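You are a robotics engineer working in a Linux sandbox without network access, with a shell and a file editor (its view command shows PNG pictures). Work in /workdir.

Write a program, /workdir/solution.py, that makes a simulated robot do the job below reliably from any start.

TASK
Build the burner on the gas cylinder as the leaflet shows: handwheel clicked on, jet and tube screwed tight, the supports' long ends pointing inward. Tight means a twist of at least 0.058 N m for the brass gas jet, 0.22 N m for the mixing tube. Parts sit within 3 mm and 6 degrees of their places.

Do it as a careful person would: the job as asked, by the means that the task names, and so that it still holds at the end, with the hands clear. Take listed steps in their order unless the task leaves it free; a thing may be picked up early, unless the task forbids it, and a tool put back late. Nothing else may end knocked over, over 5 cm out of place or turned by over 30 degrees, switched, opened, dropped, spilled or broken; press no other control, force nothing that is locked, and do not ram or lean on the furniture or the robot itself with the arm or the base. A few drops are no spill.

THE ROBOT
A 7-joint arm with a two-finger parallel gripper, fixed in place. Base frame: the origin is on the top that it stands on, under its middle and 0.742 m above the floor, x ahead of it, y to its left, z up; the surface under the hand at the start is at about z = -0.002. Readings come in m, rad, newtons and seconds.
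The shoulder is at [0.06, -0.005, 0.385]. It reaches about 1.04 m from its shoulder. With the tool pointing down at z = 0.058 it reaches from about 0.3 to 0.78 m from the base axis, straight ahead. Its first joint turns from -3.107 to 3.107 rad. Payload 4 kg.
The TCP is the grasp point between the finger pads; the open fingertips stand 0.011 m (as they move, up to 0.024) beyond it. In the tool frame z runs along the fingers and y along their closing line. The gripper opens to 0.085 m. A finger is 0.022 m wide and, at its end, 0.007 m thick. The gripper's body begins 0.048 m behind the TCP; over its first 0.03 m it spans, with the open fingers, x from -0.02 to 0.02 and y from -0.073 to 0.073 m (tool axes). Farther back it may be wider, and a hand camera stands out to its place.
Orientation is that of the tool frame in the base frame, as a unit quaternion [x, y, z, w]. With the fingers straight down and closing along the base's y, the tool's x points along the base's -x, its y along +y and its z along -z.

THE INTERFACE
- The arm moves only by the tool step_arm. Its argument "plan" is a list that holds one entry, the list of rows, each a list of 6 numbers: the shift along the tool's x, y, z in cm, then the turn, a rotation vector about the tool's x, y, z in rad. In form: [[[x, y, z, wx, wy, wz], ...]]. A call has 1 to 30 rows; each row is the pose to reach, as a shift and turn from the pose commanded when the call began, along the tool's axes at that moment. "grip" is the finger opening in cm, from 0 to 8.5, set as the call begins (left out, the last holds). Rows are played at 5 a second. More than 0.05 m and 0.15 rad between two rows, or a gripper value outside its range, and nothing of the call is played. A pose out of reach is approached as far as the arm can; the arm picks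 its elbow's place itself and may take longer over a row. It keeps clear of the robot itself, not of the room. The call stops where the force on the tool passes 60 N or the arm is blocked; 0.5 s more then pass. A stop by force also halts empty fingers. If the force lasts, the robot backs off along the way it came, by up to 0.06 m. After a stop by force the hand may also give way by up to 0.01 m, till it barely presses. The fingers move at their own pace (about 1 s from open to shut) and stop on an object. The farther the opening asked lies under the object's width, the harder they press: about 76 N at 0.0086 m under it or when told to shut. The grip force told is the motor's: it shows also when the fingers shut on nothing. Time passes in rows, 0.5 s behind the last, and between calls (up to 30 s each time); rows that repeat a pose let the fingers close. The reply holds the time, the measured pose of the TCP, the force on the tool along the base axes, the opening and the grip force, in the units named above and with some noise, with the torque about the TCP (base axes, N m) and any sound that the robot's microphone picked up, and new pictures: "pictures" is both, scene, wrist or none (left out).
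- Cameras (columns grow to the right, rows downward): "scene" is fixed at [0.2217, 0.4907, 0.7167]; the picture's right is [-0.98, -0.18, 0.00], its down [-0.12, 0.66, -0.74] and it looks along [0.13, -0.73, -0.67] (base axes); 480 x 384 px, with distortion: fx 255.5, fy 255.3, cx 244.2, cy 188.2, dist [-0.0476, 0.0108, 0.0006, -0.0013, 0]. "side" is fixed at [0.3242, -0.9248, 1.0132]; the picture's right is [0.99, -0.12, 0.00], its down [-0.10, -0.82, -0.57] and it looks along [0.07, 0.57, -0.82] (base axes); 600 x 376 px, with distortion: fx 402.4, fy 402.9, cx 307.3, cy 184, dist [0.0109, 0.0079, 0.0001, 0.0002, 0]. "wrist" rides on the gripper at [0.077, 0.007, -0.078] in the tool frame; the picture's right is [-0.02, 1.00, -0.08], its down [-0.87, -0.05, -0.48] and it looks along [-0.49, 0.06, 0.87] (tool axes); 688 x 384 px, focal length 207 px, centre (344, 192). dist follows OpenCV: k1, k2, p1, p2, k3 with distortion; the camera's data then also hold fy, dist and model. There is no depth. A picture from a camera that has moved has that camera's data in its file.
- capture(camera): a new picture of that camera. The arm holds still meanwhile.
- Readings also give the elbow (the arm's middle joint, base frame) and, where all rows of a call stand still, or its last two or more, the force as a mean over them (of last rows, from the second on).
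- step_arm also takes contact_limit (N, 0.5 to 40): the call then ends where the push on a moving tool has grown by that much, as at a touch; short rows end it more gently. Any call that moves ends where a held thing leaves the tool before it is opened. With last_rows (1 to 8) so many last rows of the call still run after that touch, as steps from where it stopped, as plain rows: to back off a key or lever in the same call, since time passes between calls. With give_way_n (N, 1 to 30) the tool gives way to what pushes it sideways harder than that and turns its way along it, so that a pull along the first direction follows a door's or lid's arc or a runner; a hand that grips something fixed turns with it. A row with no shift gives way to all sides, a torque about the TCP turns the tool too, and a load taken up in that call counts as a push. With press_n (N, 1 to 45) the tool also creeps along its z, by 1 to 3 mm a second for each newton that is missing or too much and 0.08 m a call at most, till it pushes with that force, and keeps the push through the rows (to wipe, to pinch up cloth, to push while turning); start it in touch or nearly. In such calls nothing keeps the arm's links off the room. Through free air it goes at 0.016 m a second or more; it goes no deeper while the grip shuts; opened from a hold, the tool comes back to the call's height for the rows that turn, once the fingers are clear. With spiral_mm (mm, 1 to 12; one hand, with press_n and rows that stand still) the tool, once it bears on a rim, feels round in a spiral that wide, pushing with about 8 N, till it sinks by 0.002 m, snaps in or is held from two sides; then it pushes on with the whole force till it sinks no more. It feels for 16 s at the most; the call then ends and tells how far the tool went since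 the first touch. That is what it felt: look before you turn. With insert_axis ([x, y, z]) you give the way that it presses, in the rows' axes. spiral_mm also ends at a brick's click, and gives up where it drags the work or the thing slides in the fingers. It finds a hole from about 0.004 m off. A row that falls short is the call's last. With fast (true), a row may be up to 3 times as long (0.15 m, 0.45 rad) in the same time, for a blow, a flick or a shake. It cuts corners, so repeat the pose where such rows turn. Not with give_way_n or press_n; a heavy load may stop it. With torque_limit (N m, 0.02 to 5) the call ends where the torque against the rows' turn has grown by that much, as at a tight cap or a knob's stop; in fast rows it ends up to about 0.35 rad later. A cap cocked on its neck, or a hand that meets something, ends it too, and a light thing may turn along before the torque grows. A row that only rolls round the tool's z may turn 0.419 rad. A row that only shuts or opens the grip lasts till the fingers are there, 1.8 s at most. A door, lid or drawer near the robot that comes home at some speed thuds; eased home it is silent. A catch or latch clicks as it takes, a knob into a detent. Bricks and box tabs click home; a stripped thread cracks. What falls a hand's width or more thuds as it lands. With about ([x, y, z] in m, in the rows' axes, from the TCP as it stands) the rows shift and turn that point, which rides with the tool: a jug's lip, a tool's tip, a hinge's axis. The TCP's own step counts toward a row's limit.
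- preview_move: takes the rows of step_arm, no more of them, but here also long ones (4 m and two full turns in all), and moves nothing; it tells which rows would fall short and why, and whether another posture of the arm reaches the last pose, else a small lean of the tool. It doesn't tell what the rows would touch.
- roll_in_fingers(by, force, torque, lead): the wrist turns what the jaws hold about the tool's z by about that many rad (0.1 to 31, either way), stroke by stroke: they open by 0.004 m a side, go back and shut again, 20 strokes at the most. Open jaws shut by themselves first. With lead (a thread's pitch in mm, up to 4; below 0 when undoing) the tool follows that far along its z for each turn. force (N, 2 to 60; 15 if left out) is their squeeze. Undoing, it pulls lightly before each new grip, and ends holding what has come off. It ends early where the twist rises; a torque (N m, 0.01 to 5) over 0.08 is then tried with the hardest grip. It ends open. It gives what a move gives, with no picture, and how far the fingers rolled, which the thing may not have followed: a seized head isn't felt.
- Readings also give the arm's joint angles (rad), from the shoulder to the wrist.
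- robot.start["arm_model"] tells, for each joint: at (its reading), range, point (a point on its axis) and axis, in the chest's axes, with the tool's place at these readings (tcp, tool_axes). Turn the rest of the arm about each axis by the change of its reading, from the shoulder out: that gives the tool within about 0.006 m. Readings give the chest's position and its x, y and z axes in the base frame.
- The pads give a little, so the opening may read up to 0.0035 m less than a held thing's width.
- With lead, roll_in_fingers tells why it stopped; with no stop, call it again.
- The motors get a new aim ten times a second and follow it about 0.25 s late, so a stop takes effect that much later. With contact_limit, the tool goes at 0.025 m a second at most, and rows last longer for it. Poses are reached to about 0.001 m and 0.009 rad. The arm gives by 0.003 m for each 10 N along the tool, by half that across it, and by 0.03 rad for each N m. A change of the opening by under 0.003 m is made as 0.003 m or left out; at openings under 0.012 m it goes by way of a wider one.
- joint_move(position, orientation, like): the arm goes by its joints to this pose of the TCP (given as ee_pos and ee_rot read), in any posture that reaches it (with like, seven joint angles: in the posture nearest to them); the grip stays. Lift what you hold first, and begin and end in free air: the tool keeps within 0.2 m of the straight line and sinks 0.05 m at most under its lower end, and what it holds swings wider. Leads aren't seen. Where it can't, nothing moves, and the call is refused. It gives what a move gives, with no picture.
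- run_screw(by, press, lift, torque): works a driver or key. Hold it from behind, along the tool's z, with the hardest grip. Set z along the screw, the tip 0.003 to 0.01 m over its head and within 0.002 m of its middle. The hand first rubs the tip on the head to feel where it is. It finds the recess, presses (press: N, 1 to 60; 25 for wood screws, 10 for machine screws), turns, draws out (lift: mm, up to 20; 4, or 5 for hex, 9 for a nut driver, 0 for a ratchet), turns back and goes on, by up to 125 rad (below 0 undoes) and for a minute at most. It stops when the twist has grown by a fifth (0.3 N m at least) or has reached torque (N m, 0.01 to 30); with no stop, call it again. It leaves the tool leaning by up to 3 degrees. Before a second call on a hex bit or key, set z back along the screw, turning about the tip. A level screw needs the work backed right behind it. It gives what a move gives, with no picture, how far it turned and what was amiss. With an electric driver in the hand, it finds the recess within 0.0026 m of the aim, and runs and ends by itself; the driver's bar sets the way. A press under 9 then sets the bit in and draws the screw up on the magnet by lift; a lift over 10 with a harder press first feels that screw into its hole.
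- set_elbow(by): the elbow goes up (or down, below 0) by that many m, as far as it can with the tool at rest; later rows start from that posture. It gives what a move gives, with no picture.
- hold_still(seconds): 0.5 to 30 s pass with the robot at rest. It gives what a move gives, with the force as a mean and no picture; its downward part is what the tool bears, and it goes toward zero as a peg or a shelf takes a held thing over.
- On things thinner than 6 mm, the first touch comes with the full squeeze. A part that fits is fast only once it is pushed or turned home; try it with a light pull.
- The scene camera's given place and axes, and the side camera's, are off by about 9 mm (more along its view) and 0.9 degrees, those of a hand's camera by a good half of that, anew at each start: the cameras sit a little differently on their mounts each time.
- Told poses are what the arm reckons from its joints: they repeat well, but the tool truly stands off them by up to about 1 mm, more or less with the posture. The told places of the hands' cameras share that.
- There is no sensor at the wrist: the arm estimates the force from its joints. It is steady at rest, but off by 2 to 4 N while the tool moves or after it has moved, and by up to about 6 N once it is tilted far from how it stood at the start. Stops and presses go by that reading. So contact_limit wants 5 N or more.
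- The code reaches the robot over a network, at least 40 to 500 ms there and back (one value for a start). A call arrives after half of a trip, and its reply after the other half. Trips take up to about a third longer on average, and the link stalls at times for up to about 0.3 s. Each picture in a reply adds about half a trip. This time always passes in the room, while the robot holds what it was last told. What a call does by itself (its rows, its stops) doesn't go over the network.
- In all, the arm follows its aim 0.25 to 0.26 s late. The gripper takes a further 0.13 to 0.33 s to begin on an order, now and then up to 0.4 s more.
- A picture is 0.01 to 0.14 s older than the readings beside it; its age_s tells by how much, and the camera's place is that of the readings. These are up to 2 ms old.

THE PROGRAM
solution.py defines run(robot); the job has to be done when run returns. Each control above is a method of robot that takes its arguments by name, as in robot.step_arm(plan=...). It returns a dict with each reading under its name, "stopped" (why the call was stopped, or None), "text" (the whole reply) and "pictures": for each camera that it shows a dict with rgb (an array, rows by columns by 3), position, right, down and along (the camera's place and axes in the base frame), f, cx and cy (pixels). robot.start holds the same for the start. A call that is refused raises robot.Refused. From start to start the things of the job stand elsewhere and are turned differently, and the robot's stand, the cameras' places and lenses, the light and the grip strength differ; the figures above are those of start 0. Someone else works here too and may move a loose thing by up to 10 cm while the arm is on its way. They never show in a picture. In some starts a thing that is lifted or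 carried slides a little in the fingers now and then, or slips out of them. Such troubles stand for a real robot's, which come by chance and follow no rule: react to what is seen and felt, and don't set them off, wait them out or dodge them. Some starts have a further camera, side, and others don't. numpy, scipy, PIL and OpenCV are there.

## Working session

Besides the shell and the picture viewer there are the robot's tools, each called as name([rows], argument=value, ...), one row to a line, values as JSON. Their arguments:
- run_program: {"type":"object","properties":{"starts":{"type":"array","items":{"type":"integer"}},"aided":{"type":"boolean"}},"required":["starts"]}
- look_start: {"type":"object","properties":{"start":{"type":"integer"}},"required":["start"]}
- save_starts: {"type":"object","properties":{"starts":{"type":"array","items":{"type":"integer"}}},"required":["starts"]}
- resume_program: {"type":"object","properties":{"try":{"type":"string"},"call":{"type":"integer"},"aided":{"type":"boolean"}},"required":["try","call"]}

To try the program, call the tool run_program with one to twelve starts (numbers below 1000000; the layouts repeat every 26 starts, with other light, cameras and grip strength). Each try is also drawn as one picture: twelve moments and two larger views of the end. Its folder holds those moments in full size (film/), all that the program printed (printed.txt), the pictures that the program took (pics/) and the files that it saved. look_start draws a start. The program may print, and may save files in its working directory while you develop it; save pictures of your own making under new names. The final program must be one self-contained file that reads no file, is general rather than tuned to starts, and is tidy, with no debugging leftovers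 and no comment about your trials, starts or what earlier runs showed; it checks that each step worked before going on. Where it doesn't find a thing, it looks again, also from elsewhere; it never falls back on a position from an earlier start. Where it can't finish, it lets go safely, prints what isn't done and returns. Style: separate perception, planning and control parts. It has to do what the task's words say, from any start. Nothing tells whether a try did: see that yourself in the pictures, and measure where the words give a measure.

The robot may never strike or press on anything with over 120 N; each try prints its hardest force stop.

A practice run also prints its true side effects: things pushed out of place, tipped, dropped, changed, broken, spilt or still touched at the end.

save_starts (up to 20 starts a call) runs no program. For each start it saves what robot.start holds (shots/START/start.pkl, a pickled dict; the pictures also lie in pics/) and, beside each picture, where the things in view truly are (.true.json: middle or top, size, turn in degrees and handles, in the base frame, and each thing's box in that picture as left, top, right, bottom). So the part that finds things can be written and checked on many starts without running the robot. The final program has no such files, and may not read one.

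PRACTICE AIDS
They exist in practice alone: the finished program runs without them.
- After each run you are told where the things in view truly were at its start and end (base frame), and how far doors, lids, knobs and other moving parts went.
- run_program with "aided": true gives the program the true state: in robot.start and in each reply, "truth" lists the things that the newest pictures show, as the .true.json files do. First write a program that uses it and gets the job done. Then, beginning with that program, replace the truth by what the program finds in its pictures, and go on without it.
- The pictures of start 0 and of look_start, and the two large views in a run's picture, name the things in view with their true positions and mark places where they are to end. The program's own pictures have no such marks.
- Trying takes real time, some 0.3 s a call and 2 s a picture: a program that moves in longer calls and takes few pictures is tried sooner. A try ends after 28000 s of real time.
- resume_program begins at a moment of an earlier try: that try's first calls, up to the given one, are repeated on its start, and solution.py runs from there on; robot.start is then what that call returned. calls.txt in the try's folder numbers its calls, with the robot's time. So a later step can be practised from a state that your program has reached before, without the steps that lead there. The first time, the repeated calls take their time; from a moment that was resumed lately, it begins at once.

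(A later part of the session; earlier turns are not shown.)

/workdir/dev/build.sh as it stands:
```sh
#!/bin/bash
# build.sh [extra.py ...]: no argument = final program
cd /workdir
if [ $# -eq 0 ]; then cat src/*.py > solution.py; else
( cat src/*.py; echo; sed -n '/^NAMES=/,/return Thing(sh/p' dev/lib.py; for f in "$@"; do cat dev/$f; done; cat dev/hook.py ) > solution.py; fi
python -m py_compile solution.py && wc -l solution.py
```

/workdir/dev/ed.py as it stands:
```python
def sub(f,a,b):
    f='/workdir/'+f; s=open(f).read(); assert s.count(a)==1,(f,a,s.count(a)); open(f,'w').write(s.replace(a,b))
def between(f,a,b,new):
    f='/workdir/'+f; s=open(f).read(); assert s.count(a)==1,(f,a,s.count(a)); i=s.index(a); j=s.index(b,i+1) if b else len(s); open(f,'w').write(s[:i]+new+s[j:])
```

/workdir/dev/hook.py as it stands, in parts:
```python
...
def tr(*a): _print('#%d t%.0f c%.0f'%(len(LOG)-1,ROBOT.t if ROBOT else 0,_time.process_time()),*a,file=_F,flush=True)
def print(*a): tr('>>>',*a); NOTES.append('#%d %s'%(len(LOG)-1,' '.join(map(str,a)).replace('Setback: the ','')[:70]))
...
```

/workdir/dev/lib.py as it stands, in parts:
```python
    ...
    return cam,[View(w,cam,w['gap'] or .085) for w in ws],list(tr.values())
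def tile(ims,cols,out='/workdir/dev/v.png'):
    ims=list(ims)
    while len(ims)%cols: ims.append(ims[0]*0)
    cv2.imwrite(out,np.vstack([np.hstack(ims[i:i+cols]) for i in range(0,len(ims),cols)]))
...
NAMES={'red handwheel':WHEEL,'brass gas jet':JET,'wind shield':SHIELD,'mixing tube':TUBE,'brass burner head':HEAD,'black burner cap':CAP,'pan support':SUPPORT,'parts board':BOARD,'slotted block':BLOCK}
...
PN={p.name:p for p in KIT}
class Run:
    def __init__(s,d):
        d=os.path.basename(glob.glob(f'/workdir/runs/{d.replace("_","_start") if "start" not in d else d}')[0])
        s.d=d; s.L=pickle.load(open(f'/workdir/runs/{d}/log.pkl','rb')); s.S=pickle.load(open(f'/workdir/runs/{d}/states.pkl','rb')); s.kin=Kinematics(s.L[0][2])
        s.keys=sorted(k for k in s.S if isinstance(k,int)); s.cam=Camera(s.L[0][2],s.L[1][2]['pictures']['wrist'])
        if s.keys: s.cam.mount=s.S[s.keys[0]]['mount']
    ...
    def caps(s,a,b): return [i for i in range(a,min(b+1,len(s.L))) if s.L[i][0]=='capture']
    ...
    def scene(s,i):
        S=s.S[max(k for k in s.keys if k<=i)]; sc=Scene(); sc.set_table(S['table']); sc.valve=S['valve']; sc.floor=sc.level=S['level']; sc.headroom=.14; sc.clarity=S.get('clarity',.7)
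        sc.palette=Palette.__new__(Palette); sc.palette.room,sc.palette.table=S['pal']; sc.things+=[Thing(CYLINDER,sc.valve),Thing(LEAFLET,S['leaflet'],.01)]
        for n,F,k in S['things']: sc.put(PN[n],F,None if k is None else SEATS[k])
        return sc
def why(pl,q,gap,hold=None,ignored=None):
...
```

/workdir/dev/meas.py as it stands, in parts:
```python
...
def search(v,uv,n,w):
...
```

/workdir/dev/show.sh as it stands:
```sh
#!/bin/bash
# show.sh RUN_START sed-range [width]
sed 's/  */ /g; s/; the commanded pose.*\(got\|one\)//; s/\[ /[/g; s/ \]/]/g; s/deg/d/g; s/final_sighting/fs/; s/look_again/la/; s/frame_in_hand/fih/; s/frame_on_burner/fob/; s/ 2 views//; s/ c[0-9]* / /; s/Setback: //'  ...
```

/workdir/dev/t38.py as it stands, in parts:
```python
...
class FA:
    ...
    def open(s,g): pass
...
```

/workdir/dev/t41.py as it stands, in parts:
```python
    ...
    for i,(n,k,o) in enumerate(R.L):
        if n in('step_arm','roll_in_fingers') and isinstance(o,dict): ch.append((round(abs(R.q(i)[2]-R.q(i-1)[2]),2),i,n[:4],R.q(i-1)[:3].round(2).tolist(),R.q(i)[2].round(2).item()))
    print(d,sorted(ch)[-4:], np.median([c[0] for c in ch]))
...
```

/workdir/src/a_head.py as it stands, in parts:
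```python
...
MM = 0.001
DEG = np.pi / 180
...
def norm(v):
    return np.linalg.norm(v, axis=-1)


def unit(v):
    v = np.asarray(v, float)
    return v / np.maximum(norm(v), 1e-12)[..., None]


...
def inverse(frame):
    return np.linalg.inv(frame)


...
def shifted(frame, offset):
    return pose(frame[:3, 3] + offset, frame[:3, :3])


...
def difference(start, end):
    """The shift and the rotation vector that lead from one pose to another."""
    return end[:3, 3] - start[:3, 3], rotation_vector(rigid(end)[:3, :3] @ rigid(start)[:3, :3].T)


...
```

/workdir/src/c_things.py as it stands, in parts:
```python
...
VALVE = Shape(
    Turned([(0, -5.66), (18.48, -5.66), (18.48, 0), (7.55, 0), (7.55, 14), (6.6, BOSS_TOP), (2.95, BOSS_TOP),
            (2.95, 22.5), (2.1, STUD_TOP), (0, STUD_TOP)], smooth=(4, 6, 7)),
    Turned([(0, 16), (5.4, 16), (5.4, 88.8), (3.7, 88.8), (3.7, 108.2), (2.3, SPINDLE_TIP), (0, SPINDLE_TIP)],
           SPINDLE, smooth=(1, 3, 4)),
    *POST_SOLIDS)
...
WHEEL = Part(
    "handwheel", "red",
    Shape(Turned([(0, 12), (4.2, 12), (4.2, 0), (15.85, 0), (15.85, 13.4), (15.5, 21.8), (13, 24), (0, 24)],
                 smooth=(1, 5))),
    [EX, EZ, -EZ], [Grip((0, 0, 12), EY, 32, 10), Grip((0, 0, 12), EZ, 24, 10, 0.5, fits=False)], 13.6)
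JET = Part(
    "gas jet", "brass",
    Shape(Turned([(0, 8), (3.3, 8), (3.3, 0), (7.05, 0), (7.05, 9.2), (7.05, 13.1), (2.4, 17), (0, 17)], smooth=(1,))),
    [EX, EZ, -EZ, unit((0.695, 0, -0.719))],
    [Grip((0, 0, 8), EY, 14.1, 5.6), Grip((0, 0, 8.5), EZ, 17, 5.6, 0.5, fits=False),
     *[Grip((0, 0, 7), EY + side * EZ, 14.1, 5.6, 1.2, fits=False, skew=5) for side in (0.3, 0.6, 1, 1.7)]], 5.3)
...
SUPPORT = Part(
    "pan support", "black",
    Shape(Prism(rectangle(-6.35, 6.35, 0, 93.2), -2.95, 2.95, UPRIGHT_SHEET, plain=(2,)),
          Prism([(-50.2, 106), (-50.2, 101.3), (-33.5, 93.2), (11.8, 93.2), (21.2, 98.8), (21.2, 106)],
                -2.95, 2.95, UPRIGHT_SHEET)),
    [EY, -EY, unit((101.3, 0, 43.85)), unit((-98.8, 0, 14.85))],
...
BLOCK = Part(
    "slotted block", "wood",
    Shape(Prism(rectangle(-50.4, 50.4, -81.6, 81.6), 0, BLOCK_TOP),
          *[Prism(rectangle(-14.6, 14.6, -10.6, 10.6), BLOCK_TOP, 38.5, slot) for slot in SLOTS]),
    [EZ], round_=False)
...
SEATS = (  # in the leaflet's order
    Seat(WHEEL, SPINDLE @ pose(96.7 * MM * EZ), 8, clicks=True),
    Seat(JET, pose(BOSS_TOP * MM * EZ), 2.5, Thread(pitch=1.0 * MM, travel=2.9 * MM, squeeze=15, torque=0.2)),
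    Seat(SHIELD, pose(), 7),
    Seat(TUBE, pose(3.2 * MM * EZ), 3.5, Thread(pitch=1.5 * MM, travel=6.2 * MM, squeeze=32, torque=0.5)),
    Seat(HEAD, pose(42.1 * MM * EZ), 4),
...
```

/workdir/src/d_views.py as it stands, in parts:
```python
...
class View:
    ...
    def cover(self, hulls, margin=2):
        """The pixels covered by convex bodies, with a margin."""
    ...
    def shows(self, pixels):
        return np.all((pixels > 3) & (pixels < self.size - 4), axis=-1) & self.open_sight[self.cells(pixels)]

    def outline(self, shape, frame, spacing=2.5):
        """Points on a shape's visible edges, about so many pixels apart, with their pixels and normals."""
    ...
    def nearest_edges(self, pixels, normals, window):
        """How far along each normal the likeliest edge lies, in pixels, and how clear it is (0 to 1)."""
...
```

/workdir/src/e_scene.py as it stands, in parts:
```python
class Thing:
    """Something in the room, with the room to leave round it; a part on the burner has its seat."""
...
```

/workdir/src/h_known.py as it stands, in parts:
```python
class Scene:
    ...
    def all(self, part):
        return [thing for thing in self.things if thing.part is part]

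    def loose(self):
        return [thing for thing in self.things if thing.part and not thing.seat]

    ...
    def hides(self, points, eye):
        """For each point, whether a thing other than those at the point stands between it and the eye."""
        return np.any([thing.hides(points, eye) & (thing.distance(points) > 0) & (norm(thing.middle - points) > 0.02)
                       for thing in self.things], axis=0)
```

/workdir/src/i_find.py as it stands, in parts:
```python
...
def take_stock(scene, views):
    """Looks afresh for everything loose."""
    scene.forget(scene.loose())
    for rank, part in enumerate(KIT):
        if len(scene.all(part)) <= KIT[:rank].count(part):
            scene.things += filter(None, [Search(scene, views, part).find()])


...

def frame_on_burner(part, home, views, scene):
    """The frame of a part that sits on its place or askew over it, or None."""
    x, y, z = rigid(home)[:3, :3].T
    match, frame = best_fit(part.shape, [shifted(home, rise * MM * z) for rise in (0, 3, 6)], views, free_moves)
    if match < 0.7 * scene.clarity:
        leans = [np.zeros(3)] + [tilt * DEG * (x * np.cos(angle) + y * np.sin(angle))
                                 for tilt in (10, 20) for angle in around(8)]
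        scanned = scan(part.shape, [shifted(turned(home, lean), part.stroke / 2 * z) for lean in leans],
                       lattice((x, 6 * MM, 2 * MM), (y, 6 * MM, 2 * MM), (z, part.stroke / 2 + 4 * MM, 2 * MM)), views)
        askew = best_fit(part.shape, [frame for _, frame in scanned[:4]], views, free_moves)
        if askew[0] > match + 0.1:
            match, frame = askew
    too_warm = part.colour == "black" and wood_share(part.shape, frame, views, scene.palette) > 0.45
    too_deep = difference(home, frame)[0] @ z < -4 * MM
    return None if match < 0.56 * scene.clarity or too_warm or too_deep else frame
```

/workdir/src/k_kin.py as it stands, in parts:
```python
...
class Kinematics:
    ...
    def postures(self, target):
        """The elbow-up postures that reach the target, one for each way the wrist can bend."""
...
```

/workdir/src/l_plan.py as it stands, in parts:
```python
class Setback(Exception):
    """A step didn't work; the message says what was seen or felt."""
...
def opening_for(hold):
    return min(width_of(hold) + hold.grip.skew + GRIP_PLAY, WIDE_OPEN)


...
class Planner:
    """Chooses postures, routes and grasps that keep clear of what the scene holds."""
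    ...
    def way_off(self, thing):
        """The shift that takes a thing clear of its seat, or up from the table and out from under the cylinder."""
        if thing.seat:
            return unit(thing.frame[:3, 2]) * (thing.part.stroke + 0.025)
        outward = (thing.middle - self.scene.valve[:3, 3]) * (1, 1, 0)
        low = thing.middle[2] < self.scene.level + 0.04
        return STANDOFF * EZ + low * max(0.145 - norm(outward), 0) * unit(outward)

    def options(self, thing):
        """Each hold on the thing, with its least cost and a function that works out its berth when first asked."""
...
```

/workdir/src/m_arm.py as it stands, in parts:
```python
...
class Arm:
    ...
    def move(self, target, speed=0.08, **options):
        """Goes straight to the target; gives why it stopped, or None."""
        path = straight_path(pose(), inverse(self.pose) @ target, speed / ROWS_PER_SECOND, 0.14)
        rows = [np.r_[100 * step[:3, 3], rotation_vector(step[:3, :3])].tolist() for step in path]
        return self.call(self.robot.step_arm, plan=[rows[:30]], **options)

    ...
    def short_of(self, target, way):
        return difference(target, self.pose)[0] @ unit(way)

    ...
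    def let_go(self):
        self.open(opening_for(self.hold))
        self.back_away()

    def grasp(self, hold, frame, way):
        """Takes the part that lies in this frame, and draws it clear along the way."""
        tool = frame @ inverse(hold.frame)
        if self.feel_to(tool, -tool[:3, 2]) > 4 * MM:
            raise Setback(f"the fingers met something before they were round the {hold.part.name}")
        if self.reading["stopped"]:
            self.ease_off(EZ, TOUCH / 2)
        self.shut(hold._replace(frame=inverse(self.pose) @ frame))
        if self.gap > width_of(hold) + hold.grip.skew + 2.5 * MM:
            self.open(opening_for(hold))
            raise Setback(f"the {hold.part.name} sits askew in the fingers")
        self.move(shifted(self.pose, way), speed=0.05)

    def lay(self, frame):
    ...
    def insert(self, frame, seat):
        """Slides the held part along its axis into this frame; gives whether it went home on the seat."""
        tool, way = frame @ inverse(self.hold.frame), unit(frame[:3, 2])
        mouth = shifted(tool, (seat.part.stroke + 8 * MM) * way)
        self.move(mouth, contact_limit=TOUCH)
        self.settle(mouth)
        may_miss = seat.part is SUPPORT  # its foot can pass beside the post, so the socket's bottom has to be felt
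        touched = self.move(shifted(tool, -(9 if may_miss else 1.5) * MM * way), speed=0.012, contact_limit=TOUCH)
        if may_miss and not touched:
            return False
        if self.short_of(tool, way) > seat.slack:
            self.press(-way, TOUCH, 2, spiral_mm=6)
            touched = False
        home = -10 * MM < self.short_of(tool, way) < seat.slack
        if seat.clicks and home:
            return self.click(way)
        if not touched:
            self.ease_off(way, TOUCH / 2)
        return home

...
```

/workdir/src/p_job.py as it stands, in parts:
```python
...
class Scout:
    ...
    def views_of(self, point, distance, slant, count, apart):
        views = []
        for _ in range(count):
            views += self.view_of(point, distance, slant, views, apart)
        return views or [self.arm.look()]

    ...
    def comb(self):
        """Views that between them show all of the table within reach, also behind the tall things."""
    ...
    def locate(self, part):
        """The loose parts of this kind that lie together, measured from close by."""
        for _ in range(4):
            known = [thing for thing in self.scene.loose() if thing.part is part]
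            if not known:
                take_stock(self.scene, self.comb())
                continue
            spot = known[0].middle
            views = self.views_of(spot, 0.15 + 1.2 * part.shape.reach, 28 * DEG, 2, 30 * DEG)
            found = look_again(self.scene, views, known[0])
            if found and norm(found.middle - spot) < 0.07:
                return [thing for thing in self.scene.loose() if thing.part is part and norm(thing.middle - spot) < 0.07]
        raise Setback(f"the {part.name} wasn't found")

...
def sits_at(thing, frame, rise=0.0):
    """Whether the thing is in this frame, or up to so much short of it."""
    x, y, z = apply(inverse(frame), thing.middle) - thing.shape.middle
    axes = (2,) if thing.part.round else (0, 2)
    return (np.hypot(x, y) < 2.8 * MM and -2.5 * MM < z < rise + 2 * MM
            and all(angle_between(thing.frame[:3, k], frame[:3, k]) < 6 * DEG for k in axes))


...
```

```bash
cd /workdir/dev; cat > /tmp/e.py <<'E'
import sys; sys.path.insert(0,'/workdir/dev')
from ed import *
sub('src/i_find.py','''def frame_on_burner(part, home, views, scene):''','''def shows_through(thing, valve, views):
    """How well the views bear out those edges of the valve that the thing would cover."""
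    matches = [0.0]
    for view in views:
        points, pixels, normals = view.outline(VALVE, valve, spacing=1.5)
        covered = thing.hides(points, view.eye) & view.shows(pixels)
        if covered.any():
            misses, clarity = view.nearest_edges(pixels[covered], normals[covered], 1.5)
            matches.extend(clarity * np.exp(-(misses / 0.8) ** 2))
    return np.mean(matches)


def frame_on_burner(part, home, views, scene):''')
sub('src/i_find.py','''    return None if match < 0.56 * scene.clarity or too_warm or too_deep else frame''',
'''    bare_stud = part is JET and shows_through(Thing(part.shape, frame), scene.valve, views) > 0.8 * scene.clarity
    return None if match < 0.56 * scene.clarity or too_warm or too_deep or bare_stud else frame''')
sub('src/m_arm.py','''        self.move(shifted(self.pose, way), speed=0.05)
''','''        if self.move(shifted(self.pose, way), speed=0.05, contact_limit=40 if hold.part is WHEEL else 20):
            self.let_go()
            raise Setback(f"the {hold.part.name} doesn't come loose")
''')
sub('src/m_arm.py','''        home = -10 * MM < self.short_of(tool, way) < seat.slack
''','''        short = self.short_of(tool, way)
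        aside = norm(difference(tool, self.pose)[0] - short * way)
        home = -(10 * MM if may_miss else seat.slack + 2 * MM) < short < seat.slack and aside < 7 * MM
''')
sub('src/p_job.py','''    return (np.hypot(x, y) < 2.8 * MM and -2.5 * MM < z < rise + 2 * MM''','''    play = (3.5 if thing.part is SUPPORT else 2.8) * MM  # a support leans a little in its socket
    return (np.hypot(x, y) < play and -2.5 * MM < z < rise + 2 * MM''')
E
python /tmp/e.py; grep -h "frame_on_burner pan support" ../runs/025_*/trace.txt | sed 's/  */ /g; s/\[ /[/g; s/.*support//' | awk '{printf "%s | ", $0} NR%2==0{print ""}' | cut -c1-150 | head -40
```

```text
 ag 0.57 [0.5 2.2 0.1] 2.0deg err [0.5 0.6 -0.3] 1.1deg |  ag 0.52 [-0.9 -1.6 0.5] 2.4deg err [0.2 -0.8 0.1] 0.7deg | 
 ag 0.50 [-1.8 -2.8 0.7] 0.9deg err [-1.2 -1. -0.7] 1.2deg |  ag 0.58 [-0.7 -2.3 0.8] 1.3deg err [-0.1 -0.6 -0.6] 2.0deg | 
 ag 0.59 [-0.9 -2.4 0.2] 1.8deg err [-0.4 -0.7 -1.2] 2.3deg |  ag 0.59 [-0.3 2.3 0.2] 2.4deg err [-0.3 0.7 -0.2] 0.6deg | 
 ag 0.57 [-1.7 -1.3 0.8] 2.4deg err [-0.6 -0.6 0.4] 0.7deg |  ag 0.47 [0.9 -0.4 5.5] 2.2deg err [1.5 1.4 4.1] 2.6deg | 
 ag 0.53 [-0. -1.4 0.7] 2.4deg err [0.5 0.3 -0.7] 2.8deg |  ag 0.53 [-0.1 -1.1 0.8] 2.7deg err [0.4 0.6 -0.6] 3.0deg | 
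 ag 0.57 [-0.5 -1.2 -0. ] 3.2deg err [-0.3 -0.1 -0.2] 1.2deg |  ag 0.51 [2.2 -0.1 0.1] 2.0deg err [0.6 -0.3 -0.1] 1.2deg | 
 ag 0.51 [-1. 0.9 0.3] 2.4deg err [0.1 -0.2 0.1] 0.7deg |  ag 0.54 [-1.2 -1.3 0.2] 2.2deg err [-1. -0.1 0. ] 0.9deg | 
 ag 0.51 [1.8 -0.2 0. ] 2.3deg err [0.2 -0.4 -0.1] 0.9deg |  ag 0.51 [-1.1 1. 0.3] 2.5deg err [-0.1 -0.1 0.1] 0.8deg | 
 ag 0.68 [-1.4 0.9 0.2] 2.4deg err [0.5 0.3 0.1] 0.5deg |  ag 0.61 [0.1 -1.3 1. ] 1.4deg err [0.7 0.9 -0.2] 0.7deg | 
 ag 0.64 [1.6 1.5 1. ] 2.1deg err [0.2 1.5 0.9] 0.5deg |  ag 0.71 [-1.5 1.6 0.6] 2.3deg err [0.4 1. 0.4] 0.6deg | 
 ag 0.60 [-0.1 -1.2 0.8] 1.4deg err [0.5 0.9 -0.3] 0.7deg |  ag 0.65 [1.6 0.6 0.4] 2.4deg err [0.3 0.6 0.2] 0.6deg | 
 ag 0.64 [-1.9 0.3 0.5] 2.5deg err [0.4 -1. -0.5] 0.7deg |  ag 0.58 [0.2 -1.7 0.5] 2.8deg err [0.4 -0.5 -0.5] 0.9deg | 
 ag 0.59 [1.7 0.9 0.6] 2.5deg err [0.2 0.2 -0.4] 0.8deg |  ag 0.63 [-1.7 1. 0.5] 2.5deg err [0.6 -0.3 -0.5] 0.6deg | 
 ag 0.63 [-0. -1.4 0.4] 2.7deg err [0.2 -0.3 -0.6] 0.4deg |  ag 0.60 [1.9 0.8 0.2] 2.8deg err [0.3 0.1 -0.8] 0.8deg | 
 ag 0.52 [0.9 2.2 1.1] 2.7deg err [-0.2 0.9 0.3] 1.7deg |  ag 0.58 [-1.6 0.1 0.4] 2.4deg err [0.2 -0.8 -0.4] 0.5deg | 
 ag 0.65 [0.6 -0.3 0.9] 0.6deg err [0.5 0.6 0. ] 0.5deg |  ag 0.54 [0.6 1.8 0.2] 2.5deg err [-0.5 0.4 -0.7] 0.5deg | 
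 ag 0.62 [-2. 0.8 0.1] 2.3deg err [-0.2 -0.1 -0.7] 0.4deg |  ag 0.64 [0.7 -0.2 1.1] 0.7deg err [0.6 0.7 0.2] 0.4deg | 
 ag 0.66 [-0.4 -1.9 0.6] 2.6deg err [0.2 1. 0.3] 0.6deg |  ag 0.62 [1.2 0.3 1.6] 0.4deg err [0.6 0.9 0.4] 0.5deg | 
 ag 0.64 [-1.3 1.1 -0.3] 2.1deg err [-0. 0.9 -0.5] 0.5deg |  ag 0.62 [-0.6 -1.6 0.3] 2.8deg err [-0.1 1.4 0.1] 0.8deg | 
 ag 0.58 [0.6 0.4 0.5] 0.7deg err [-0. 1. -0.7] 0.7deg |  ag 0.59 [-1.2 1.1 0.6] 2.5deg err [0.1 1. 0.3] 0.5deg | 
 ag 0.63 [0.4 0.8 0.8] 1.2deg err [-0.2 0.7 0. ] 0.3deg |  ag 0.63 [-1.6 0.2 -0.1] 2.7deg err [-0.1 1. -0.9] 0.8deg | 
 ag 0.60 [0.5 -1.6 0.2] 2.4deg err [0.2 0.3 -0.7] 0.9deg |  ag 0.65 [0.6 1. 0.8] 1.1deg err [0. 0.9 -0. ] 0.2deg | 
 ag 0.64 [-1.3 -0.4 0.7] 2.5deg err [0.3 0.4 -0.1] 0.6deg |  ag 0.60 [0.9 -1.6 0.4] 2.5deg err [0.7 0.4 -0.5] 0.5deg | 
 ag 0.63 [0. 0.3 0.8] 0.3deg err [-0.1 0.2 -0.4] 0.4deg |  ag 0.59 [-1.9 -0.5 0.5] 2.6deg err [0. -0. -0.7] 0.5deg | 
 ag 0.55 [1.1 -0.9 0.4] 2.8deg err [0.2 0. -0.8] 0.7deg |  ag 0.64 [-0.1 0.3 0.4] 0.4deg err [-0.2 0.2 -0.8] 0.4deg | 
 ag 0.59 [-1.9 0. -0.2] 2.7deg err [0.1 0.6 -1.4] 0.3deg |  ag 0.66 [1.3 -1.4 0.3] 2.4deg err [0.3 -0.5 -1. ] 0.6deg | 
 ag 0.57 [-1. 1.5 0.3] 2.5deg err [-0.5 -0. -0.1] 1.2deg |  ag 0.49 [-0.4 -1.2 0.2] 2.7deg err [0.3 0.4 -0.2] 0.5deg | 
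 ag 0.48 [0.9 -0.3 0.6] 3.1deg err [-0.8 -0. 0.2] 0.7deg |  ag 0.52 [-0.9 1.5 0.1] 2.2deg err [-0.5 0. -0.3] 1.1deg | 
 ag 0.49 [-0.4 -1. -0.1] 3.0deg err [0.4 0.7 -0.5] 0.5deg |  ag 0.48 [1.4 -0.7 0.1] 2.7deg err [-0.2 -0.4 -0.3] 0.9deg | 
 ag 0.60 [-0.8 1.9 0.5] 2.6deg err [-0.2 0.2 0.1] 0.8deg |  ag 0.67 [-1. -1.6 0.2] 2.3deg err [-0.4 0. -0.3] 0.6deg | 
 ag 0.67 [1.5 -0.5 0.5] 2.7deg err [-0.4 -0.5 0. ] 0.6deg |  ag 0.65 [-0.5 2. 0.6] 2.6deg err [0.1 0.3 0.1] 0.7deg | 
 ag 0.64 [-1. -1.8 0.8] 2.4deg err [-0.4 -0.2 0.3] 0.7deg |  ag 0.69 [1.2 -0.7 0.9] 2.5deg err [-0.7 -0.7 0.4] 0.5deg | 
 ag 0.57 [-0.3 2. 0.4] 2.1deg err [-0.7 0.3 0.4] 0.7deg |  ag 0.59 [-1.4 -1. 0.2] 2.7deg err [-0.7 -0.8 0.3] 0.4deg | 
 ag 0.58 [2.1 -0.3 0.8] 2.4deg err [0.3 0.1 0.8] 0.7deg |  ag 0.58 [-0.3 1.7 0.3] 2.2deg err [-0.7 0. 0.4] 0.9deg | 
 ag 0.58 [-1. -0.6 0.8] 2.5deg err [-0.2 -0.4 0.9] 0.5deg |  ag 0.54 [1.6 -0.5 0.7] 2.4deg err [-0.1 -0.1 0.8] 0.7deg | 
```

```bash
cd /workdir/dev; cat > /tmp/e.py <<'E'
import sys; sys.path.insert(0,'/workdir/dev')
from ed import *
sub('src/p_job.py','''            if not known:
                take_stock(self.scene, self.comb())
''','''            if not known:
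                blocks = self.scene.all(BLOCK) if part is SUPPORT else []
                close = [view for block in blocks for view in self.views_of(block.middle, 0.25, 35 * DEG, 2, 30 * DEG)]
                take_stock(self.scene, close + self.comb())
''')
E
python /tmp/e.py; ./build.sh none.py; python - <<'E'
import glob,collections
L=collections.defaultdict(list)
for d in sorted(glob.glob('/workdir/runs/02[1-5]_*')):
    n=int(d.split('start')[1]); ok='burner is built' in open(d+'/trace.txt').read() if glob.glob(d+'/trace.txt') else None
    L[n%26].append(f"{d.split('/')[-1][:3]}:{n}{'+' if ok else '-'}")
for k in range(26): print(k,' '.join(L[k]),end=' | ')
E
```

```text
2142 solution.py
0 021:52+ 025:78+ | 1 023:53+ | 2 025:80+ | 3 025:81+ | 4 021:56+ | 5 022:57- 023:57+ | 6 025:84+ | 7 021:59+ | 8 025:86+ | 9 025:87+ | 10 025:88+ | 11 021:63+ 022:63+ | 12 022:64- 023:64+ 024:64+ | 13 022:65- 023:65+ | 14 022:66- 023:66- | 15 022:67- 023:67- | 16 025:94+ | 17 025:95+ | 18 022:70- 023:70+ | 19 025:97- | 20 025:98+ | 21 025:99+ | 22  | 23  | 24 022:76- 023:76+ | 25  | 
```

run_program(starts=[97,66,67,81,100,101,103], aided=true)

```text
start 97: the program ran to its end; ended at 1021 s after 375 calls; force stops 0; side effects: none; picture: runs/026_start97/film.png
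truly, at the start (base frame, m): wind shield middle [0.169, 0.727, 0.005], turned -114.0 degrees; brass burner head middle [0.375, 0.393, 0.006], turned 33.0 degrees; black burner cap middle [0.424, 0.772, 0.001], turned -62.0 degrees; pan support middle [0.006, 0.26, 0.056], turned 16.0 degrees; pan support middle [-0.01, 0.314, 0.056], turned 16.0 degrees; pan support middle [-0.025, 0.368, 0.057], turned 17.0 degrees; red handwheel middle [0.426, 0.596, 0.019], turned -122.0 degrees; brass gas jet middle [0.29, 0.458, -0.001], turned 154.0 degrees; mixing tube middle [0.316, 0.582, 0.006], turned -154.0 degrees; parts board middle [0.41, 0.547, 0.005], turned 53.0 degrees
truly, at the end (base frame, m): wind shield middle [0.153, 0.501, 0.182], turned -110.0 degrees; brass burner head middle [0.153, 0.5, 0.224], turned 82.0 degrees; black burner cap middle [0.153, 0.5, 0.24], turned 62.0 degrees; pan support middle [0.124, 0.44, 0.208], turned -116.0 degrees; pan support middle [0.117, 0.555, 0.208], turned 124.0 degrees; pan support middle [0.221, 0.504, 0.208], turned 4.0 degrees; red handwheel middle [0.212, 0.412, 0.15], turned 34.0 degrees; brass gas jet middle [0.154, 0.5, 0.194], turned 3.0 degrees; mixing tube middle [0.154, 0.5, 0.199], turned -105.0 degrees; parts board middle [0.41, 0.547, 0.005], turned 53.0 degrees
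t1021 c130 #374 The burner is built. 1

start 66: the program ran to its end; ended at 2517 s after 639 calls; force stops 0; side effects: none; picture: runs/026_start66/film.png
truly, at the start (base frame, m): wind shield middle [0.405, 0.426, 0.008], turned 78.0 degrees; brass burner head middle [0.639, 0.359, 0.009], turned 21.0 degrees; black burner cap middle [0.478, 0.175, 0.003], turned -20.0 degrees; pan support middle [0.04, 0.252, 0.062], turned -15.0 degrees; pan support middle [0.055, 0.309, 0.062], turned -15.0 degrees; pan support middle [0.071, 0.366, 0.062], turned -15.0 degrees; red handwheel middle [0.445, 0.014, 0.023], turned 147.0 degrees; brass gas jet middle [0.303, 0.35, 0.002], turned 121.0 degrees; mixing tube middle [0.545, 0.013, 0.009], turned -29.0 degrees
truly, at the end (base frame, m): wind shield middle [0.405, 0.426, 0.008], turned 78.0 degrees; brass burner head middle [0.639, 0.359, 0.009], turned 21.0 degrees; black burner cap middle [0.478, 0.175, 0.003], turned -20.0 degrees; pan support middle [0.04, 0.252, 0.062], turned -15.0 degrees; pan support middle [0.055, 0.309, 0.062], turned -15.0 degrees; pan support middle [0.071, 0.366, 0.062], turned -15.0 degrees; red handwheel middle [0.283, 0.128, 0.16], turned -11.0 degrees; brass gas jet middle [0.404, 0.446, 0.006], turned 34.0 degrees; mixing tube middle [0.545, 0.013, 0.009], turned -29.0 degrees; parts board middle [0.4, 0.042, 0.008], turned -32.0 degrees
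olist(), like=joints.tolist(),
                        orientation=Rotation.from_matrix(tool[:3, :3]).as_quat().tolist())
  File "solution.py", line 1631, in call
    self.reading = control(**arguments)
                   ~~~~~~~^^^^^^^^^^^^^
  File "solution.py", line 2094, in f
    if s.t>2500: raise RuntimeError('too long')
                 ^^^^^^^^^^^^^^^^^^^^^^^^^^^^^^
RuntimeError: too long

t2517 c1179 #82 gas jet isn't in the fingers.; #183 gas jet wasn't found.; #294 gas jet wasn't found.; #610 gas jet wasn't found. 7

start 67: the program ran to its end; ended at 1179 s after 389 calls; force stops 0; side effects: none; picture: runs/026_start67/film.png
truly, at the start (base frame, m): wind shield middle [0.701, -0.172, 0.004], turned -66.0 degrees; brass burner head middle [0.82, -0.539, 0.005], turned 121.0 degrees; black burner cap middle [0.796, -0.251, 0.0], turned 143.0 degrees; pan support middle [0.378, -0.033, 0.057], turned -68.0 degrees; pan support middle [0.431, -0.011, 0.057], turned -68.0 degrees; pan support middle [0.484, 0.01, 0.057], turned -68.0 degrees; red handwheel middle [0.554, -0.481, 0.018], turned 140.0 degrees; brass gas jet middle [0.721, -0.501, -0.002], turned 40.0 degrees; mixing tube middle [0.671, -0.354, 0.005], turned 9.0 degrees
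truly, at the end (base frame, m): wind shield middle [0.544, -0.213, 0.185], turned -112.0 degrees; brass burner head middle [0.543, -0.214, 0.228], turned 37.0 degrees; black burner cap middle [0.543, -0.214, 0.244], turned 136.0 degrees; pan support middle [0.479, -0.195, 0.211], turned 163.0 degrees; pan support middle [0.594, -0.168, 0.211], turned 43.0 degrees; pan support middle [0.559, -0.28, 0.211], turned -77.0 degrees; red handwheel middle [0.466, -0.287, 0.152], turned -47.0 degrees; brass gas jet middle [0.544, -0.214, 0.197], turned -92.0 degrees; mixing tube middle [0.544, -0.214, 0.202], turned -95.0 degrees
t1179 c149 #77 gas jet isn't in the fingers.; #388 The burner is built. 2

start 81: the program ran to its end; ended at 986 s after 325 calls; force stops 0; side effects: none; picture: runs/026_start81/film.png
truly, at the start (base frame, m): wind shield middle [0.373, 0.484, 0.006], turned 163.0 degrees; brass burner head middle [0.56, 0.317, 0.007], turned 143.0 degrees; black burner cap middle [0.643, 0.518, 0.001], turned -140.0 degrees; pan support middle [-0.005, 0.292, 0.061], turned -11.0 degrees; pan support middle [0.006, 0.35, 0.061], turned -11.0 degrees; pan support middle [0.017, 0.409, 0.061], turned -11.0 degrees; red handwheel middle [0.467, 0.218, 0.021], turned 166.0 degrees; brass gas jet middle [0.589, 0.194, 0.0], turned -146.0 degrees; mixing tube middle [0.628, 0.377, 0.007], turned 18.0 degrees
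truly, at the end (base frame, m): wind shield middle [0.237, 0.298, 0.194], turned -165.0 degrees; brass burner head middle [0.236, 0.298, 0.239], turned 176.0 degrees; black burner cap middle [0.236, 0.298, 0.255], turned 13.0 degrees; pan support middle [0.176, 0.261, 0.221], turned -148.0 degrees; pan support middle [0.233, 0.369, 0.221], turned 92.0 degrees; pan support middle [0.299, 0.265, 0.222], turned -27.0 degrees; red handwheel middle [0.24, 0.187, 0.159], turned 2.0 degrees; brass gas jet middle [0.236, 0.298, 0.206], turned 114.0 degrees; mixing tube middle [0.236, 0.298, 0.211], turned -42.0 degrees
t986 c107 #324 The burner is built. 1

start 100: the program ran to its end; ended at 974 s after 345 calls; force stops 0; side effects: none; picture: runs/026_start100/film.png
truly, at the start (base frame, m): wind shield middle [0.15, -0.29, 0.003], turned 131.0 degrees; brass burner head middle [0.167, 0.074, 0.004], turned -99.0 degrees; black burner cap middle [0.352, -0.193, -0.001], turned 66.0 degrees; pan support middle [0.589, -0.583, 0.058], turned 57.0 degrees; pan support middle [0.539, -0.55, 0.058], turned 57.0 degrees; pan support middle [0.489, -0.517, 0.058], turned 57.0 degrees; red handwheel middle [0.417, -0.052, 0.018], turned -59.0 degrees; brass gas jet middle [0.465, 0.028, -0.003], turned -164.0 degrees; mixing tube middle [0.413, 0.049, 0.004], turned 27.0 degrees
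truly, at the end (base frame, m): wind shield middle [0.355, -0.328, 0.192], turned 121.0 degrees; brass burner head middle [0.355, -0.328, 0.237], turned -124.0 degrees; black burner cap middle [0.355, -0.328, 0.254], turned -49.0 degrees; pan support middle [0.396, -0.386, 0.22], turned -55.0 degrees; pan support middle [0.285, -0.335, 0.22], turned -175.0 degrees; pan support middle [0.385, -0.264, 0.22], turned 65.0 degrees; red handwheel middle [0.467, -0.319, 0.157], turned 95.0 degrees; brass gas jet middle [0.355, -0.328, 0.204], turned 92.0 degrees; mixing tube middle [0.355, -0.328, 0.21], turned -27.0 degrees
t974 c155 #344 The burner is built. 1

start 101: the program ran to its end; ended at 1424 s after 481 calls; force stops 0; side effects: none; picture: runs/026_start101/film.png
truly, at the start (base frame, m): wind shield middle [0.553, -0.426, 0.004], turned -66.0 degrees; brass burner head middle [0.27, -0.729, 0.005], turned -65.0 degrees; black burner cap middle [0.58, -0.584, 0.0], turned -62.0 degrees; pan support middle [0.207, -0.164, 0.058], turned -67.0 degrees; pan support middle [0.261, -0.141, 0.058], turned -67.0 degrees; pan support middle [0.314, -0.117, 0.058], turned -67.0 degrees; red handwheel middle [0.399, -0.628, 0.019], turned 94.0 degrees; brass gas jet middle [0.115, -0.334, -0.002], turned -14.0 degrees; mixing tube middle [0.165, -0.489, 0.005], turned 69.0 degrees
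truly, at the end (base frame, m): wind shield middle [0.32, -0.409, 0.189], turned -90.0 degrees; brass burner head middle [0.32, -0.408, 0.233], turned -43.0 degrees; black burner cap middle [0.32, -0.408, 0.249], turned -70.0 degrees; pan support middle [0.291, -0.251, -0.006], turned -71.0 degrees; pan support middle [0.389, -0.4, 0.216], turned 7.0 degrees; pan support middle [0.293, -0.472, 0.216], turned -113.0 degrees; red handwheel middle [0.211, -0.421, 0.155], turned -83.0 degrees; brass gas jet middle [0.32, -0.408, 0.201], turned 57.0 degrees; mixing tube middle [0.32, -0.408, 0.206], turned -133.0 degrees
t1424 c240 #46 handwheel isn't in the fingers.; #191 mixing tube isn't in the fingers.; #376 pan support isn't in the fingers.; #479 Stopped: the pan support couldn't be put on. Not done: pan support. 11

start 103: the program ran to its end; ended at 1169 s after 414 calls; force stops 0; side effects: none; picture: runs/026_start103/film.png
truly, at the start (base frame, m): wind shield middle [0.599, -0.343, 0.01], turned 162.0 degrees; brass burner head middle [0.879, -0.385, 0.011], turned -19.0 degrees; black burner cap middle [0.739, -0.501, 0.006], turned -146.0 degrees; pan support middle [0.27, -0.04, 0.062], turned -19.0 degrees; pan support middle [0.288, 0.013, 0.062], turned -19.0 degrees; pan support middle [0.306, 0.067, 0.062], turned -19.0 degrees; red handwheel middle [0.432, -0.56, 0.024], turned 106.0 degrees; brass gas jet middle [0.581, -0.513, 0.005], turned 132.0 degrees; mixing tube middle [0.365, -0.388, 0.011], turned -37.0 degrees; parts board middle [0.425, -0.506, 0.01], turned -56.0 degrees
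truly, at the end (base frame, m): wind shield middle [0.428, -0.195, 0.19], turned 170.0 degrees; brass burner head middle [0.428, -0.196, 0.233], turned -161.0 degrees; black burner cap middle [0.428, -0.195, 0.248], turned 25.0 degrees; pan support middle [0.47, -0.143, 0.216], turned 52.0 degrees; pan support middle [0.454, -0.258, 0.216], turned -68.0 degrees; pan support middle [0.362, -0.186, 0.216], turned 172.0 degrees; red handwheel middle [0.363, -0.279, 0.157], turned -38.0 degrees; brass gas jet middle [0.429, -0.196, 0.202], turned -125.0 degrees; mixing tube middle [0.429, -0.196, 0.206], turned -73.0 degrees; parts board middle [0.425, -0.506, 0.01], turned -56.0 degrees
t1168 c158 #195 mixing tube isn't where it was.; #413 The burner is built. 2
```

```bash
cd /workdir/dev; ./show.sh 026_66 '13,22p' 230; echo; ./show.sh 026_101 '/#37[0-9] /,$p' 200 | head -32; cat pv.py calls.py
```

```text
#61 t180 do_step ===== handwheel
#73 t223 la gas jet ag 0.47 at [0.303 0.35 0.002] moved [2.4 1.4 -1.2] 133.2d err [0.4 0.5 -0.1] 0.4d
#73 t223 detour grip 5 cost 2.3 2.2 tilts [27, 16]
#73 t223 pick gas jet grip 5 cost 2.3 2.2 tilts [27, 16]
#77 t242 fs ag 0.51 [-0.4 -0.1 0.1] 0.0d err [-0. 0.4 -0.] 0.4d
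#82 t255 joint_move heard: thud | stopped: the held thing left the tool [-0.3, 1.5, -0.7]
#82 t255 >>> the gas jet isn't in the fingers.
#112 t358 take_stock shi[0.41 0.43] blo[0.07 0.31] sup[0.07 0.37] sup[0.06 0.31] boa[0.4 0.04] cap[0.48 0.18] hea[0.64 0.36] tub[0.54 0.01]
#132 t430 take_stock shi[0.41 0.43] blo[0.07 0.31] sup[0.07 0.37] sup[0.06 0.31] sup[0.04 0.25] boa[0.4 0.04] cap[0.48 0.18] hea[0.64 0.36] tub[0.54 0.01]
#155 t527 take_stock shi[0.41 0.43] blo[0.07 0.31] sup[0.07 0.37] sup[0.05 0.31] sup[0.04 0.25] boa[0.4 0.04] cap[0.48 0.18] hea[0.64 0.36] tub[0.54 0.01]

#371 t1043 fs ag 0.74 [-0.2 -0.3 0.1] 0.0d err [-0.2 -0. -0.2] 1.1d
#376 t1054 joint_move stopped: the held thing left the tool [-1.2, -1.4, 0.0]
#376 t1054 >>> the pan support isn't in the fingers.
#415 t1151 take_stock blo[0.26 -0.15] sup[0.29 -0.25] boa[0.39 -0.58]
#421 t1184 la pan support ag 0.77 at [0.292 -0.251 -0.005] moved [0.1 0.5 0.4] 0.0d err [1.2 -0.1 0.8] 90.0d
#421 t1184 detour None
#421 t1184 >>> no hold was found on the pan support.
#427 t1207 la pan support ag 0.77 at [0.292 -0.251 -0.005] moved [-0.2 -0.2 -0.3] 0.1d err [1. -0.4 0.5] 90.0d
#427 t1207 detour None
#427 t1207 >>> no hold was found on the pan support.
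#434 t1232 la pan support ag 0.74 at [0.291 -0.251 -0.006] moved [-0.6 -0. -0.1] 0.0d err [0.4 -0.4 0.4] 90.0d
#434 t1232 detour None
#434 t1232 >>> no hold was found on the pan support.
#442 t1264 la pan support ag 0.78 at [0.292 -0.251 -0.005] moved [0.6 -0. 0.2] 0.0d err [0.9 -0.4 0.6] 90.0d
#442 t1264 detour None
#442 t1264 >>> no hold was found on the pan support.
#448 t1289 la pan support ag 0.77 at [0.292 -0.251 -0.005] moved [0.2 0.1 0.1] 0.1d err [1.1 -0.2 0.7] 90.0d
#448 t1289 detour None
#448 t1289 >>> no hold was found on the pan support.
#455 t1313 la pan support ag 0.68 at [0.291 -0.251 -0.006] moved [-0.7 -0.1 -0.3] 0.0d err [0.4 -0.3 0.4] 90.0d
#455 t1313 detour None
#455 t1313 >>> no hold was found on the pan support.
#466 t1354 la pan support ag 0.41 at [0.347 -0.143 0.061] moved [55.3 108.2 66.7] 175.4d err [55.7 107.9 67.1] 92.8d
#474 t1380 la pan support ag 0.77 at [0.292 -0.251 -0.005] moved [-54.6 -107.9 -66.4] 175.5d err [1.1 -0. 0.6] 90.0d
#478 t1399 la pan support ag 0.72 at [0.292 -0.252 -0.006] moved [-0.3 -0.8 -0.2] 0.3d err [0.8 -0.8 0.4] 90.0d
#478 t1399 detour None
#478 t1399 >>> no hold was found on the pan support.
#479 t1409 >>> Stopped: the pan support couldn't be put on. Not done: pan support.
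from lib import *
# pv.py RUN:call ... : plain pictures (nearest capture at or before)
ims=[]; Rs={}
for a in sys.argv[1:]:
    d,k=a.split(':'); R=Rs.setdefault(d,None) or Run(d); Rs[d]=R; k=R.caps(0,int(k))[-1]; v=R.view(k); im=(255*(v.rgb[:300,130:560,::-1]/255.)**.75).astype(np.uint8).copy(); cv2.putText(im,f'{d}:{k}',(3,14),0,.5,(0,255,255)); ims.append(im)
tile(ims,3)
from lib import *
for a in sys.argv[1:]:
    d,k0,k1=a.split(':'); R=Run(d); print(d)
    for i in range(int(k0),int(k1)+1):
        n,k,o=R.L[i]
        if isinstance(o,str): print(' ',i,n,'REFUSED',np.round(k.get('position',0),3),np.round(k.get('like',0),2)); continue
        if n=='capture': continue
        print(' ',i,n,'t%.1f'%o['time'],np.round(o['ee_pos'],3),'gap %.1f f %.0f'%(o['finger_gap']*1000,o['finger_force']),o['contact_force'],(o['stopped'] or '')[:40],np.round(o['joint angles'],2) if os.environ.get('Q') else '')
```

```bash
cd /workdir/dev; python pv.py 026_101:421 026_101:419 026_66:90; cat > t42.py <<'E'
from lib import *
import collections
for a in sys.argv[1:]:
    d,i,k=a.split(':'); R=Run(d); sc=R.scene(int(i)); pl=Planner(R.kin,sc); seat=SEATS[int(k)]
    for th in [t for t in sc.loose() if t.part is seat.part]:
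        print(th.middle,'z',unit(th.frame[:3,2]),'x',unit(th.frame[:3,0]),'level',sc.level,'valve',sc.valve[:3,3],'way',pl.way_off(th))
        C=collections.Counter()
        for least,hold,b in pl.options(th):
            g=th.part.grips.index(hold.grip); r=b()
            if r is False: C[g,'fouls']+=1
            elif r: C[g,'ok']+=1
            else:
                tool=th.frame@inverse(hold.frame); ps=R.kin.postures(tool)
                C[g,'noIK' if not ps else why(pl,ps[0],opening_for(hold),None,th)]+=1
        for k_,v in list(C.items())[:40]: print(k_,v,end='; ')
E
python t42.py 026_101:421:8 | sed 's/  */ /g'
```

```text
[ 0.292 -0.251 -0.005] z [-0.946 -0.325 0. ] x [ 0.325 -0.946 0. ] level -0.008578108912479815 valve [ 0.32 -0.408 0.177] way [0. 0. 0.05]
(1, '-100.4 arm2 leaflet') 2; (1, '-81.2 arm3 leaflet') 2; (1, '-38.1 arm3 leaflet') 1; (1, '-34.0 hand[ 107. 18. -102.] leaflet') 1; (1, '-17.0 hand[ 107. 18. -102.] leaflet') 1; (1, '-17.9 hand[-18. 64. -78.] cyl') 1; (1, '-20.3 hand[-18. 64. -78.] cyl') 1; (1, '-20.0 hand[-18. 64. -78.] cyl') 1; (1, '-19.5 hand[ 18. 64. -78.] cyl') 1; (1, '-20.4 hand[ 18. 64. -78.] cyl') 1; (1, '-18.8 hand[ 18. 64. -78.] cyl') 1; (1, '-15.6 hand[ 14. 62. -54.] cyl') 1; (1, '-13.1 hand[ 14. 62. -54.] cyl') 1; (1, 'fouls') 4; (1, '-13.1 hand[-14. -62. -54.] cyl') 1; (1, '-15.6 hand[-14. -62. -54.] cyl') 1; (1, '-18.8 hand[-18. -64. -78.] cyl') 1; (1, '-20.4 hand[-18. -64. -78.] cyl') 1; (1, '-19.5 hand[-18. -64. -78.] cyl') 1; (1, '-20.0 hand[ 18. -64. -78.] cyl') 1; (1, '-20.3 hand[ 18. -64. -78.] cyl') 1; (1, '-17.9 hand[ 18. -64. -78.] cyl') 1; (1, '-13.4 hand[ 14. -62. -54.] cyl') 1; (1, '-10.7 hand[-11. -20. 24.] floor/wall') 1; (1, '-38.2 arm3 leaflet') 1; (2, '-104.5 arm2 leaflet') 2; (2, '-81.6 arm3 leaflet') 2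; (2, '-35.9 hand[ 100. 9. -106.] leaflet') 1; (2, '-29.3 hand[ 107. 18. -102.] leaflet') 1; (2, '-13.3 hand[-14. 62. -54.] cyl') 1; (2, '-16.7 hand[-18. 64. -78.] cyl') 1; (2, '-18.9 hand[-18. 64. -78.] cyl') 1; (2, '-19.5 hand[-18. 64. -78.] cyl') 1; (2, '-18.3 hand[ 0. 62. -67.] cyl') 1; (2, '-19.0 hand[ 18. 64. -78.] cyl') 1; (2, '-18.9 hand[ 18. 64. -78.] cyl') 1; (2, '-16.9 hand[ 14. 62. -54.] cyl') 1; (2, '-14.3 hand[ 14. 62. -54.] cyl') 1; (2, '-10.8 hand[ 14. 62. -54.] cyl') 1; (2, '-7.0 hand[ 14. 62. -54.] cyl') 1; 
```

View /workdir/dev/v.png

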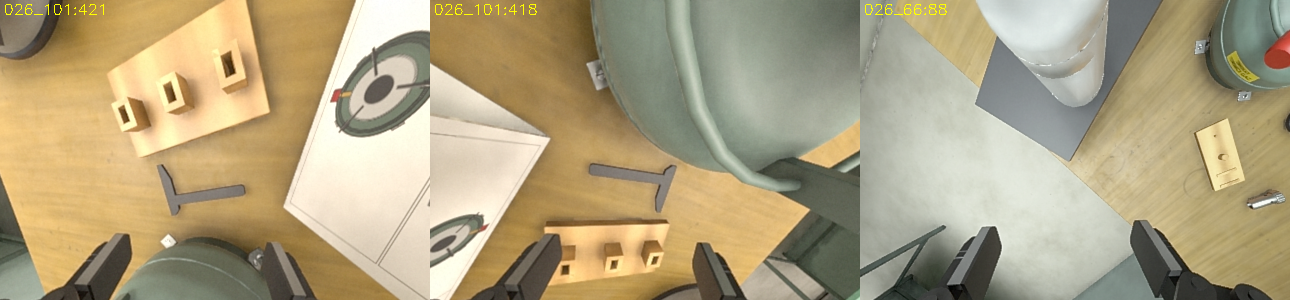

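```bash
cd /workdir/dev; cat > t43.py <<'E'
from lib import *
import re
for f in sorted(sum([glob.glob(f'../runs/{a}_*/trace.txt') for a in sys.argv[1:]],[])):
    ls=[l for l in open(f) if "isn't in the fingers" in l]
    if not ls or not os.path.exists(f.replace('trace.txt','states.pkl')): continue
    R=Run(f.split('/')[2])
    if not R.keys: continue
    V=R.S[R.keys[0]]['valve'][:3,3]; lev=R.S[R.keys[0]]['level']
    for l in ls:
        i=int(l.split()[0][1:]); name=re.search('the (.*) isn',l).group(1); p=PN[name]
        if 'left the tool' not in (R.L[i][2]['stopped'] or ''): continue
        g=max(k for k in range(i) if R.L[k][0]=='step_arm' and R.L[k][1].get('grip')==0)
        at=np.array(R.L[i][2]['ee_pos']); src=np.array(R.L[g][2]['ee_pos']); tr=None
        for k in R.caps(i,i+70):
            ts=[t for t in R.L[k][2].get('truth') or [] if NAMES.get(t['name']) is p and (p is not SUPPORT or t['tilt']>10)]
            if ts: tr=ts[0]; break
        print(R.d.replace('start',''),name.split()[-1],'dt %.0f'%(R.L[i][2]['time']-R.L[g][2]['time']),'from r%.2f; hand r%.2f z%.2f'%(norm((src-V)[:2]),norm((at-V)[:2]),at[2]),'->',tr and 'r%.2f z%.3f tilt %d moved %.2f base %.2f'%(norm((tr['centre']-V)[:2]),tr['centre'][2]-lev,tr['tilt'],norm((tr['centre']-src)[:2]),norm(tr['centre'][:2])), 'OK' if 'is built' in open(f).read() else '')
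E
python t43.py 019 020 021 022 023 025 026
```

```text
022_64 shield dt 4 from r0.25; hand r0.07 z0.29 -> None 
022_65 support dt 2 from r0.23; hand r0.23 z0.18 -> r0.30 z0.014 tilt 66 moved 0.47 base 0.65 
022_67 support dt 5 from r0.22; hand r0.23 z0.31 -> r0.24 z0.003 tilt 90 moved 0.07 base 0.55 
023_57 cap dt 5 from r0.22; hand r0.10 z0.35 -> r0.23 z0.008 tilt 0 moved 0.40 base 0.62 OK
023_64 shield dt 3 from r0.20; hand r0.19 z0.10 -> r0.24 z0.013 tilt 0 moved 0.06 base 0.71 OK
023_64 support dt 44 from r0.25; hand r0.09 z0.27 -> r0.24 z0.004 tilt 90 moved 0.18 base 0.37 OK
023_66 head dt 5 from r0.36; hand r0.16 z0.30 -> r0.13 z0.014 tilt 180 moved 0.46 base 0.34 
023_66 support dt 5 from r0.25; hand r0.20 z0.22 -> r0.26 z0.021 tilt 73 moved 0.04 base 0.35 
023_67 support dt 4 from r0.22; hand r0.22 z0.16 -> r0.29 z0.020 tilt 73 moved 0.06 base 0.47 
023_67 support dt 7 from r0.22; hand r0.25 z0.62 -> r0.53 z0.003 tilt 88 moved 0.41 base 0.75 
023_67 support dt 2 from r0.33; hand r0.33 z0.10 -> r0.53 z0.003 tilt 88 moved 0.30 base 0.75 
023_67 support dt 9 from r0.33; hand r0.24 z0.25 -> r0.53 z0.003 tilt 88 moved 0.30 base 0.75 
025_99 jet dt 6 from r0.51; hand r0.56 z0.20 -> r0.54 z0.008 tilt 0 moved 0.04 base 0.56 OK
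025_99 jet dt 10 from r0.54; hand r0.08 z0.25 -> r0.10 z0.006 tilt 90 moved 0.50 base 0.41 OK
025_99 cap dt 5 from r0.21; hand r0.19 z0.19 -> r0.17 z0.008 tilt 0 moved 0.07 base 0.50 OK
026_101 handwheel dt 9 from r0.23; hand r0.20 z0.16 -> r0.20 z0.016 tilt 90 moved 0.25 base 0.56 
026_101 tube dt 2 from r0.17; hand r0.17 z0.04 -> r0.17 z0.014 tilt 94 moved 0.00 base 0.52 
026_101 support dt 6 from r0.26; hand r0.21 z0.20 -> r0.16 z0.003 tilt 90 moved 0.11 base 0.38 
026_66 jet dt 7 from r0.12; hand r0.18 z0.29 -> r0.23 z0.011 tilt 98 moved 0.14 base 0.60 
026_67 jet dt 9 from r0.33; hand r0.33 z0.19 -> r0.37 z0.008 tilt 0 moved 0.08 base 0.88 OK
```

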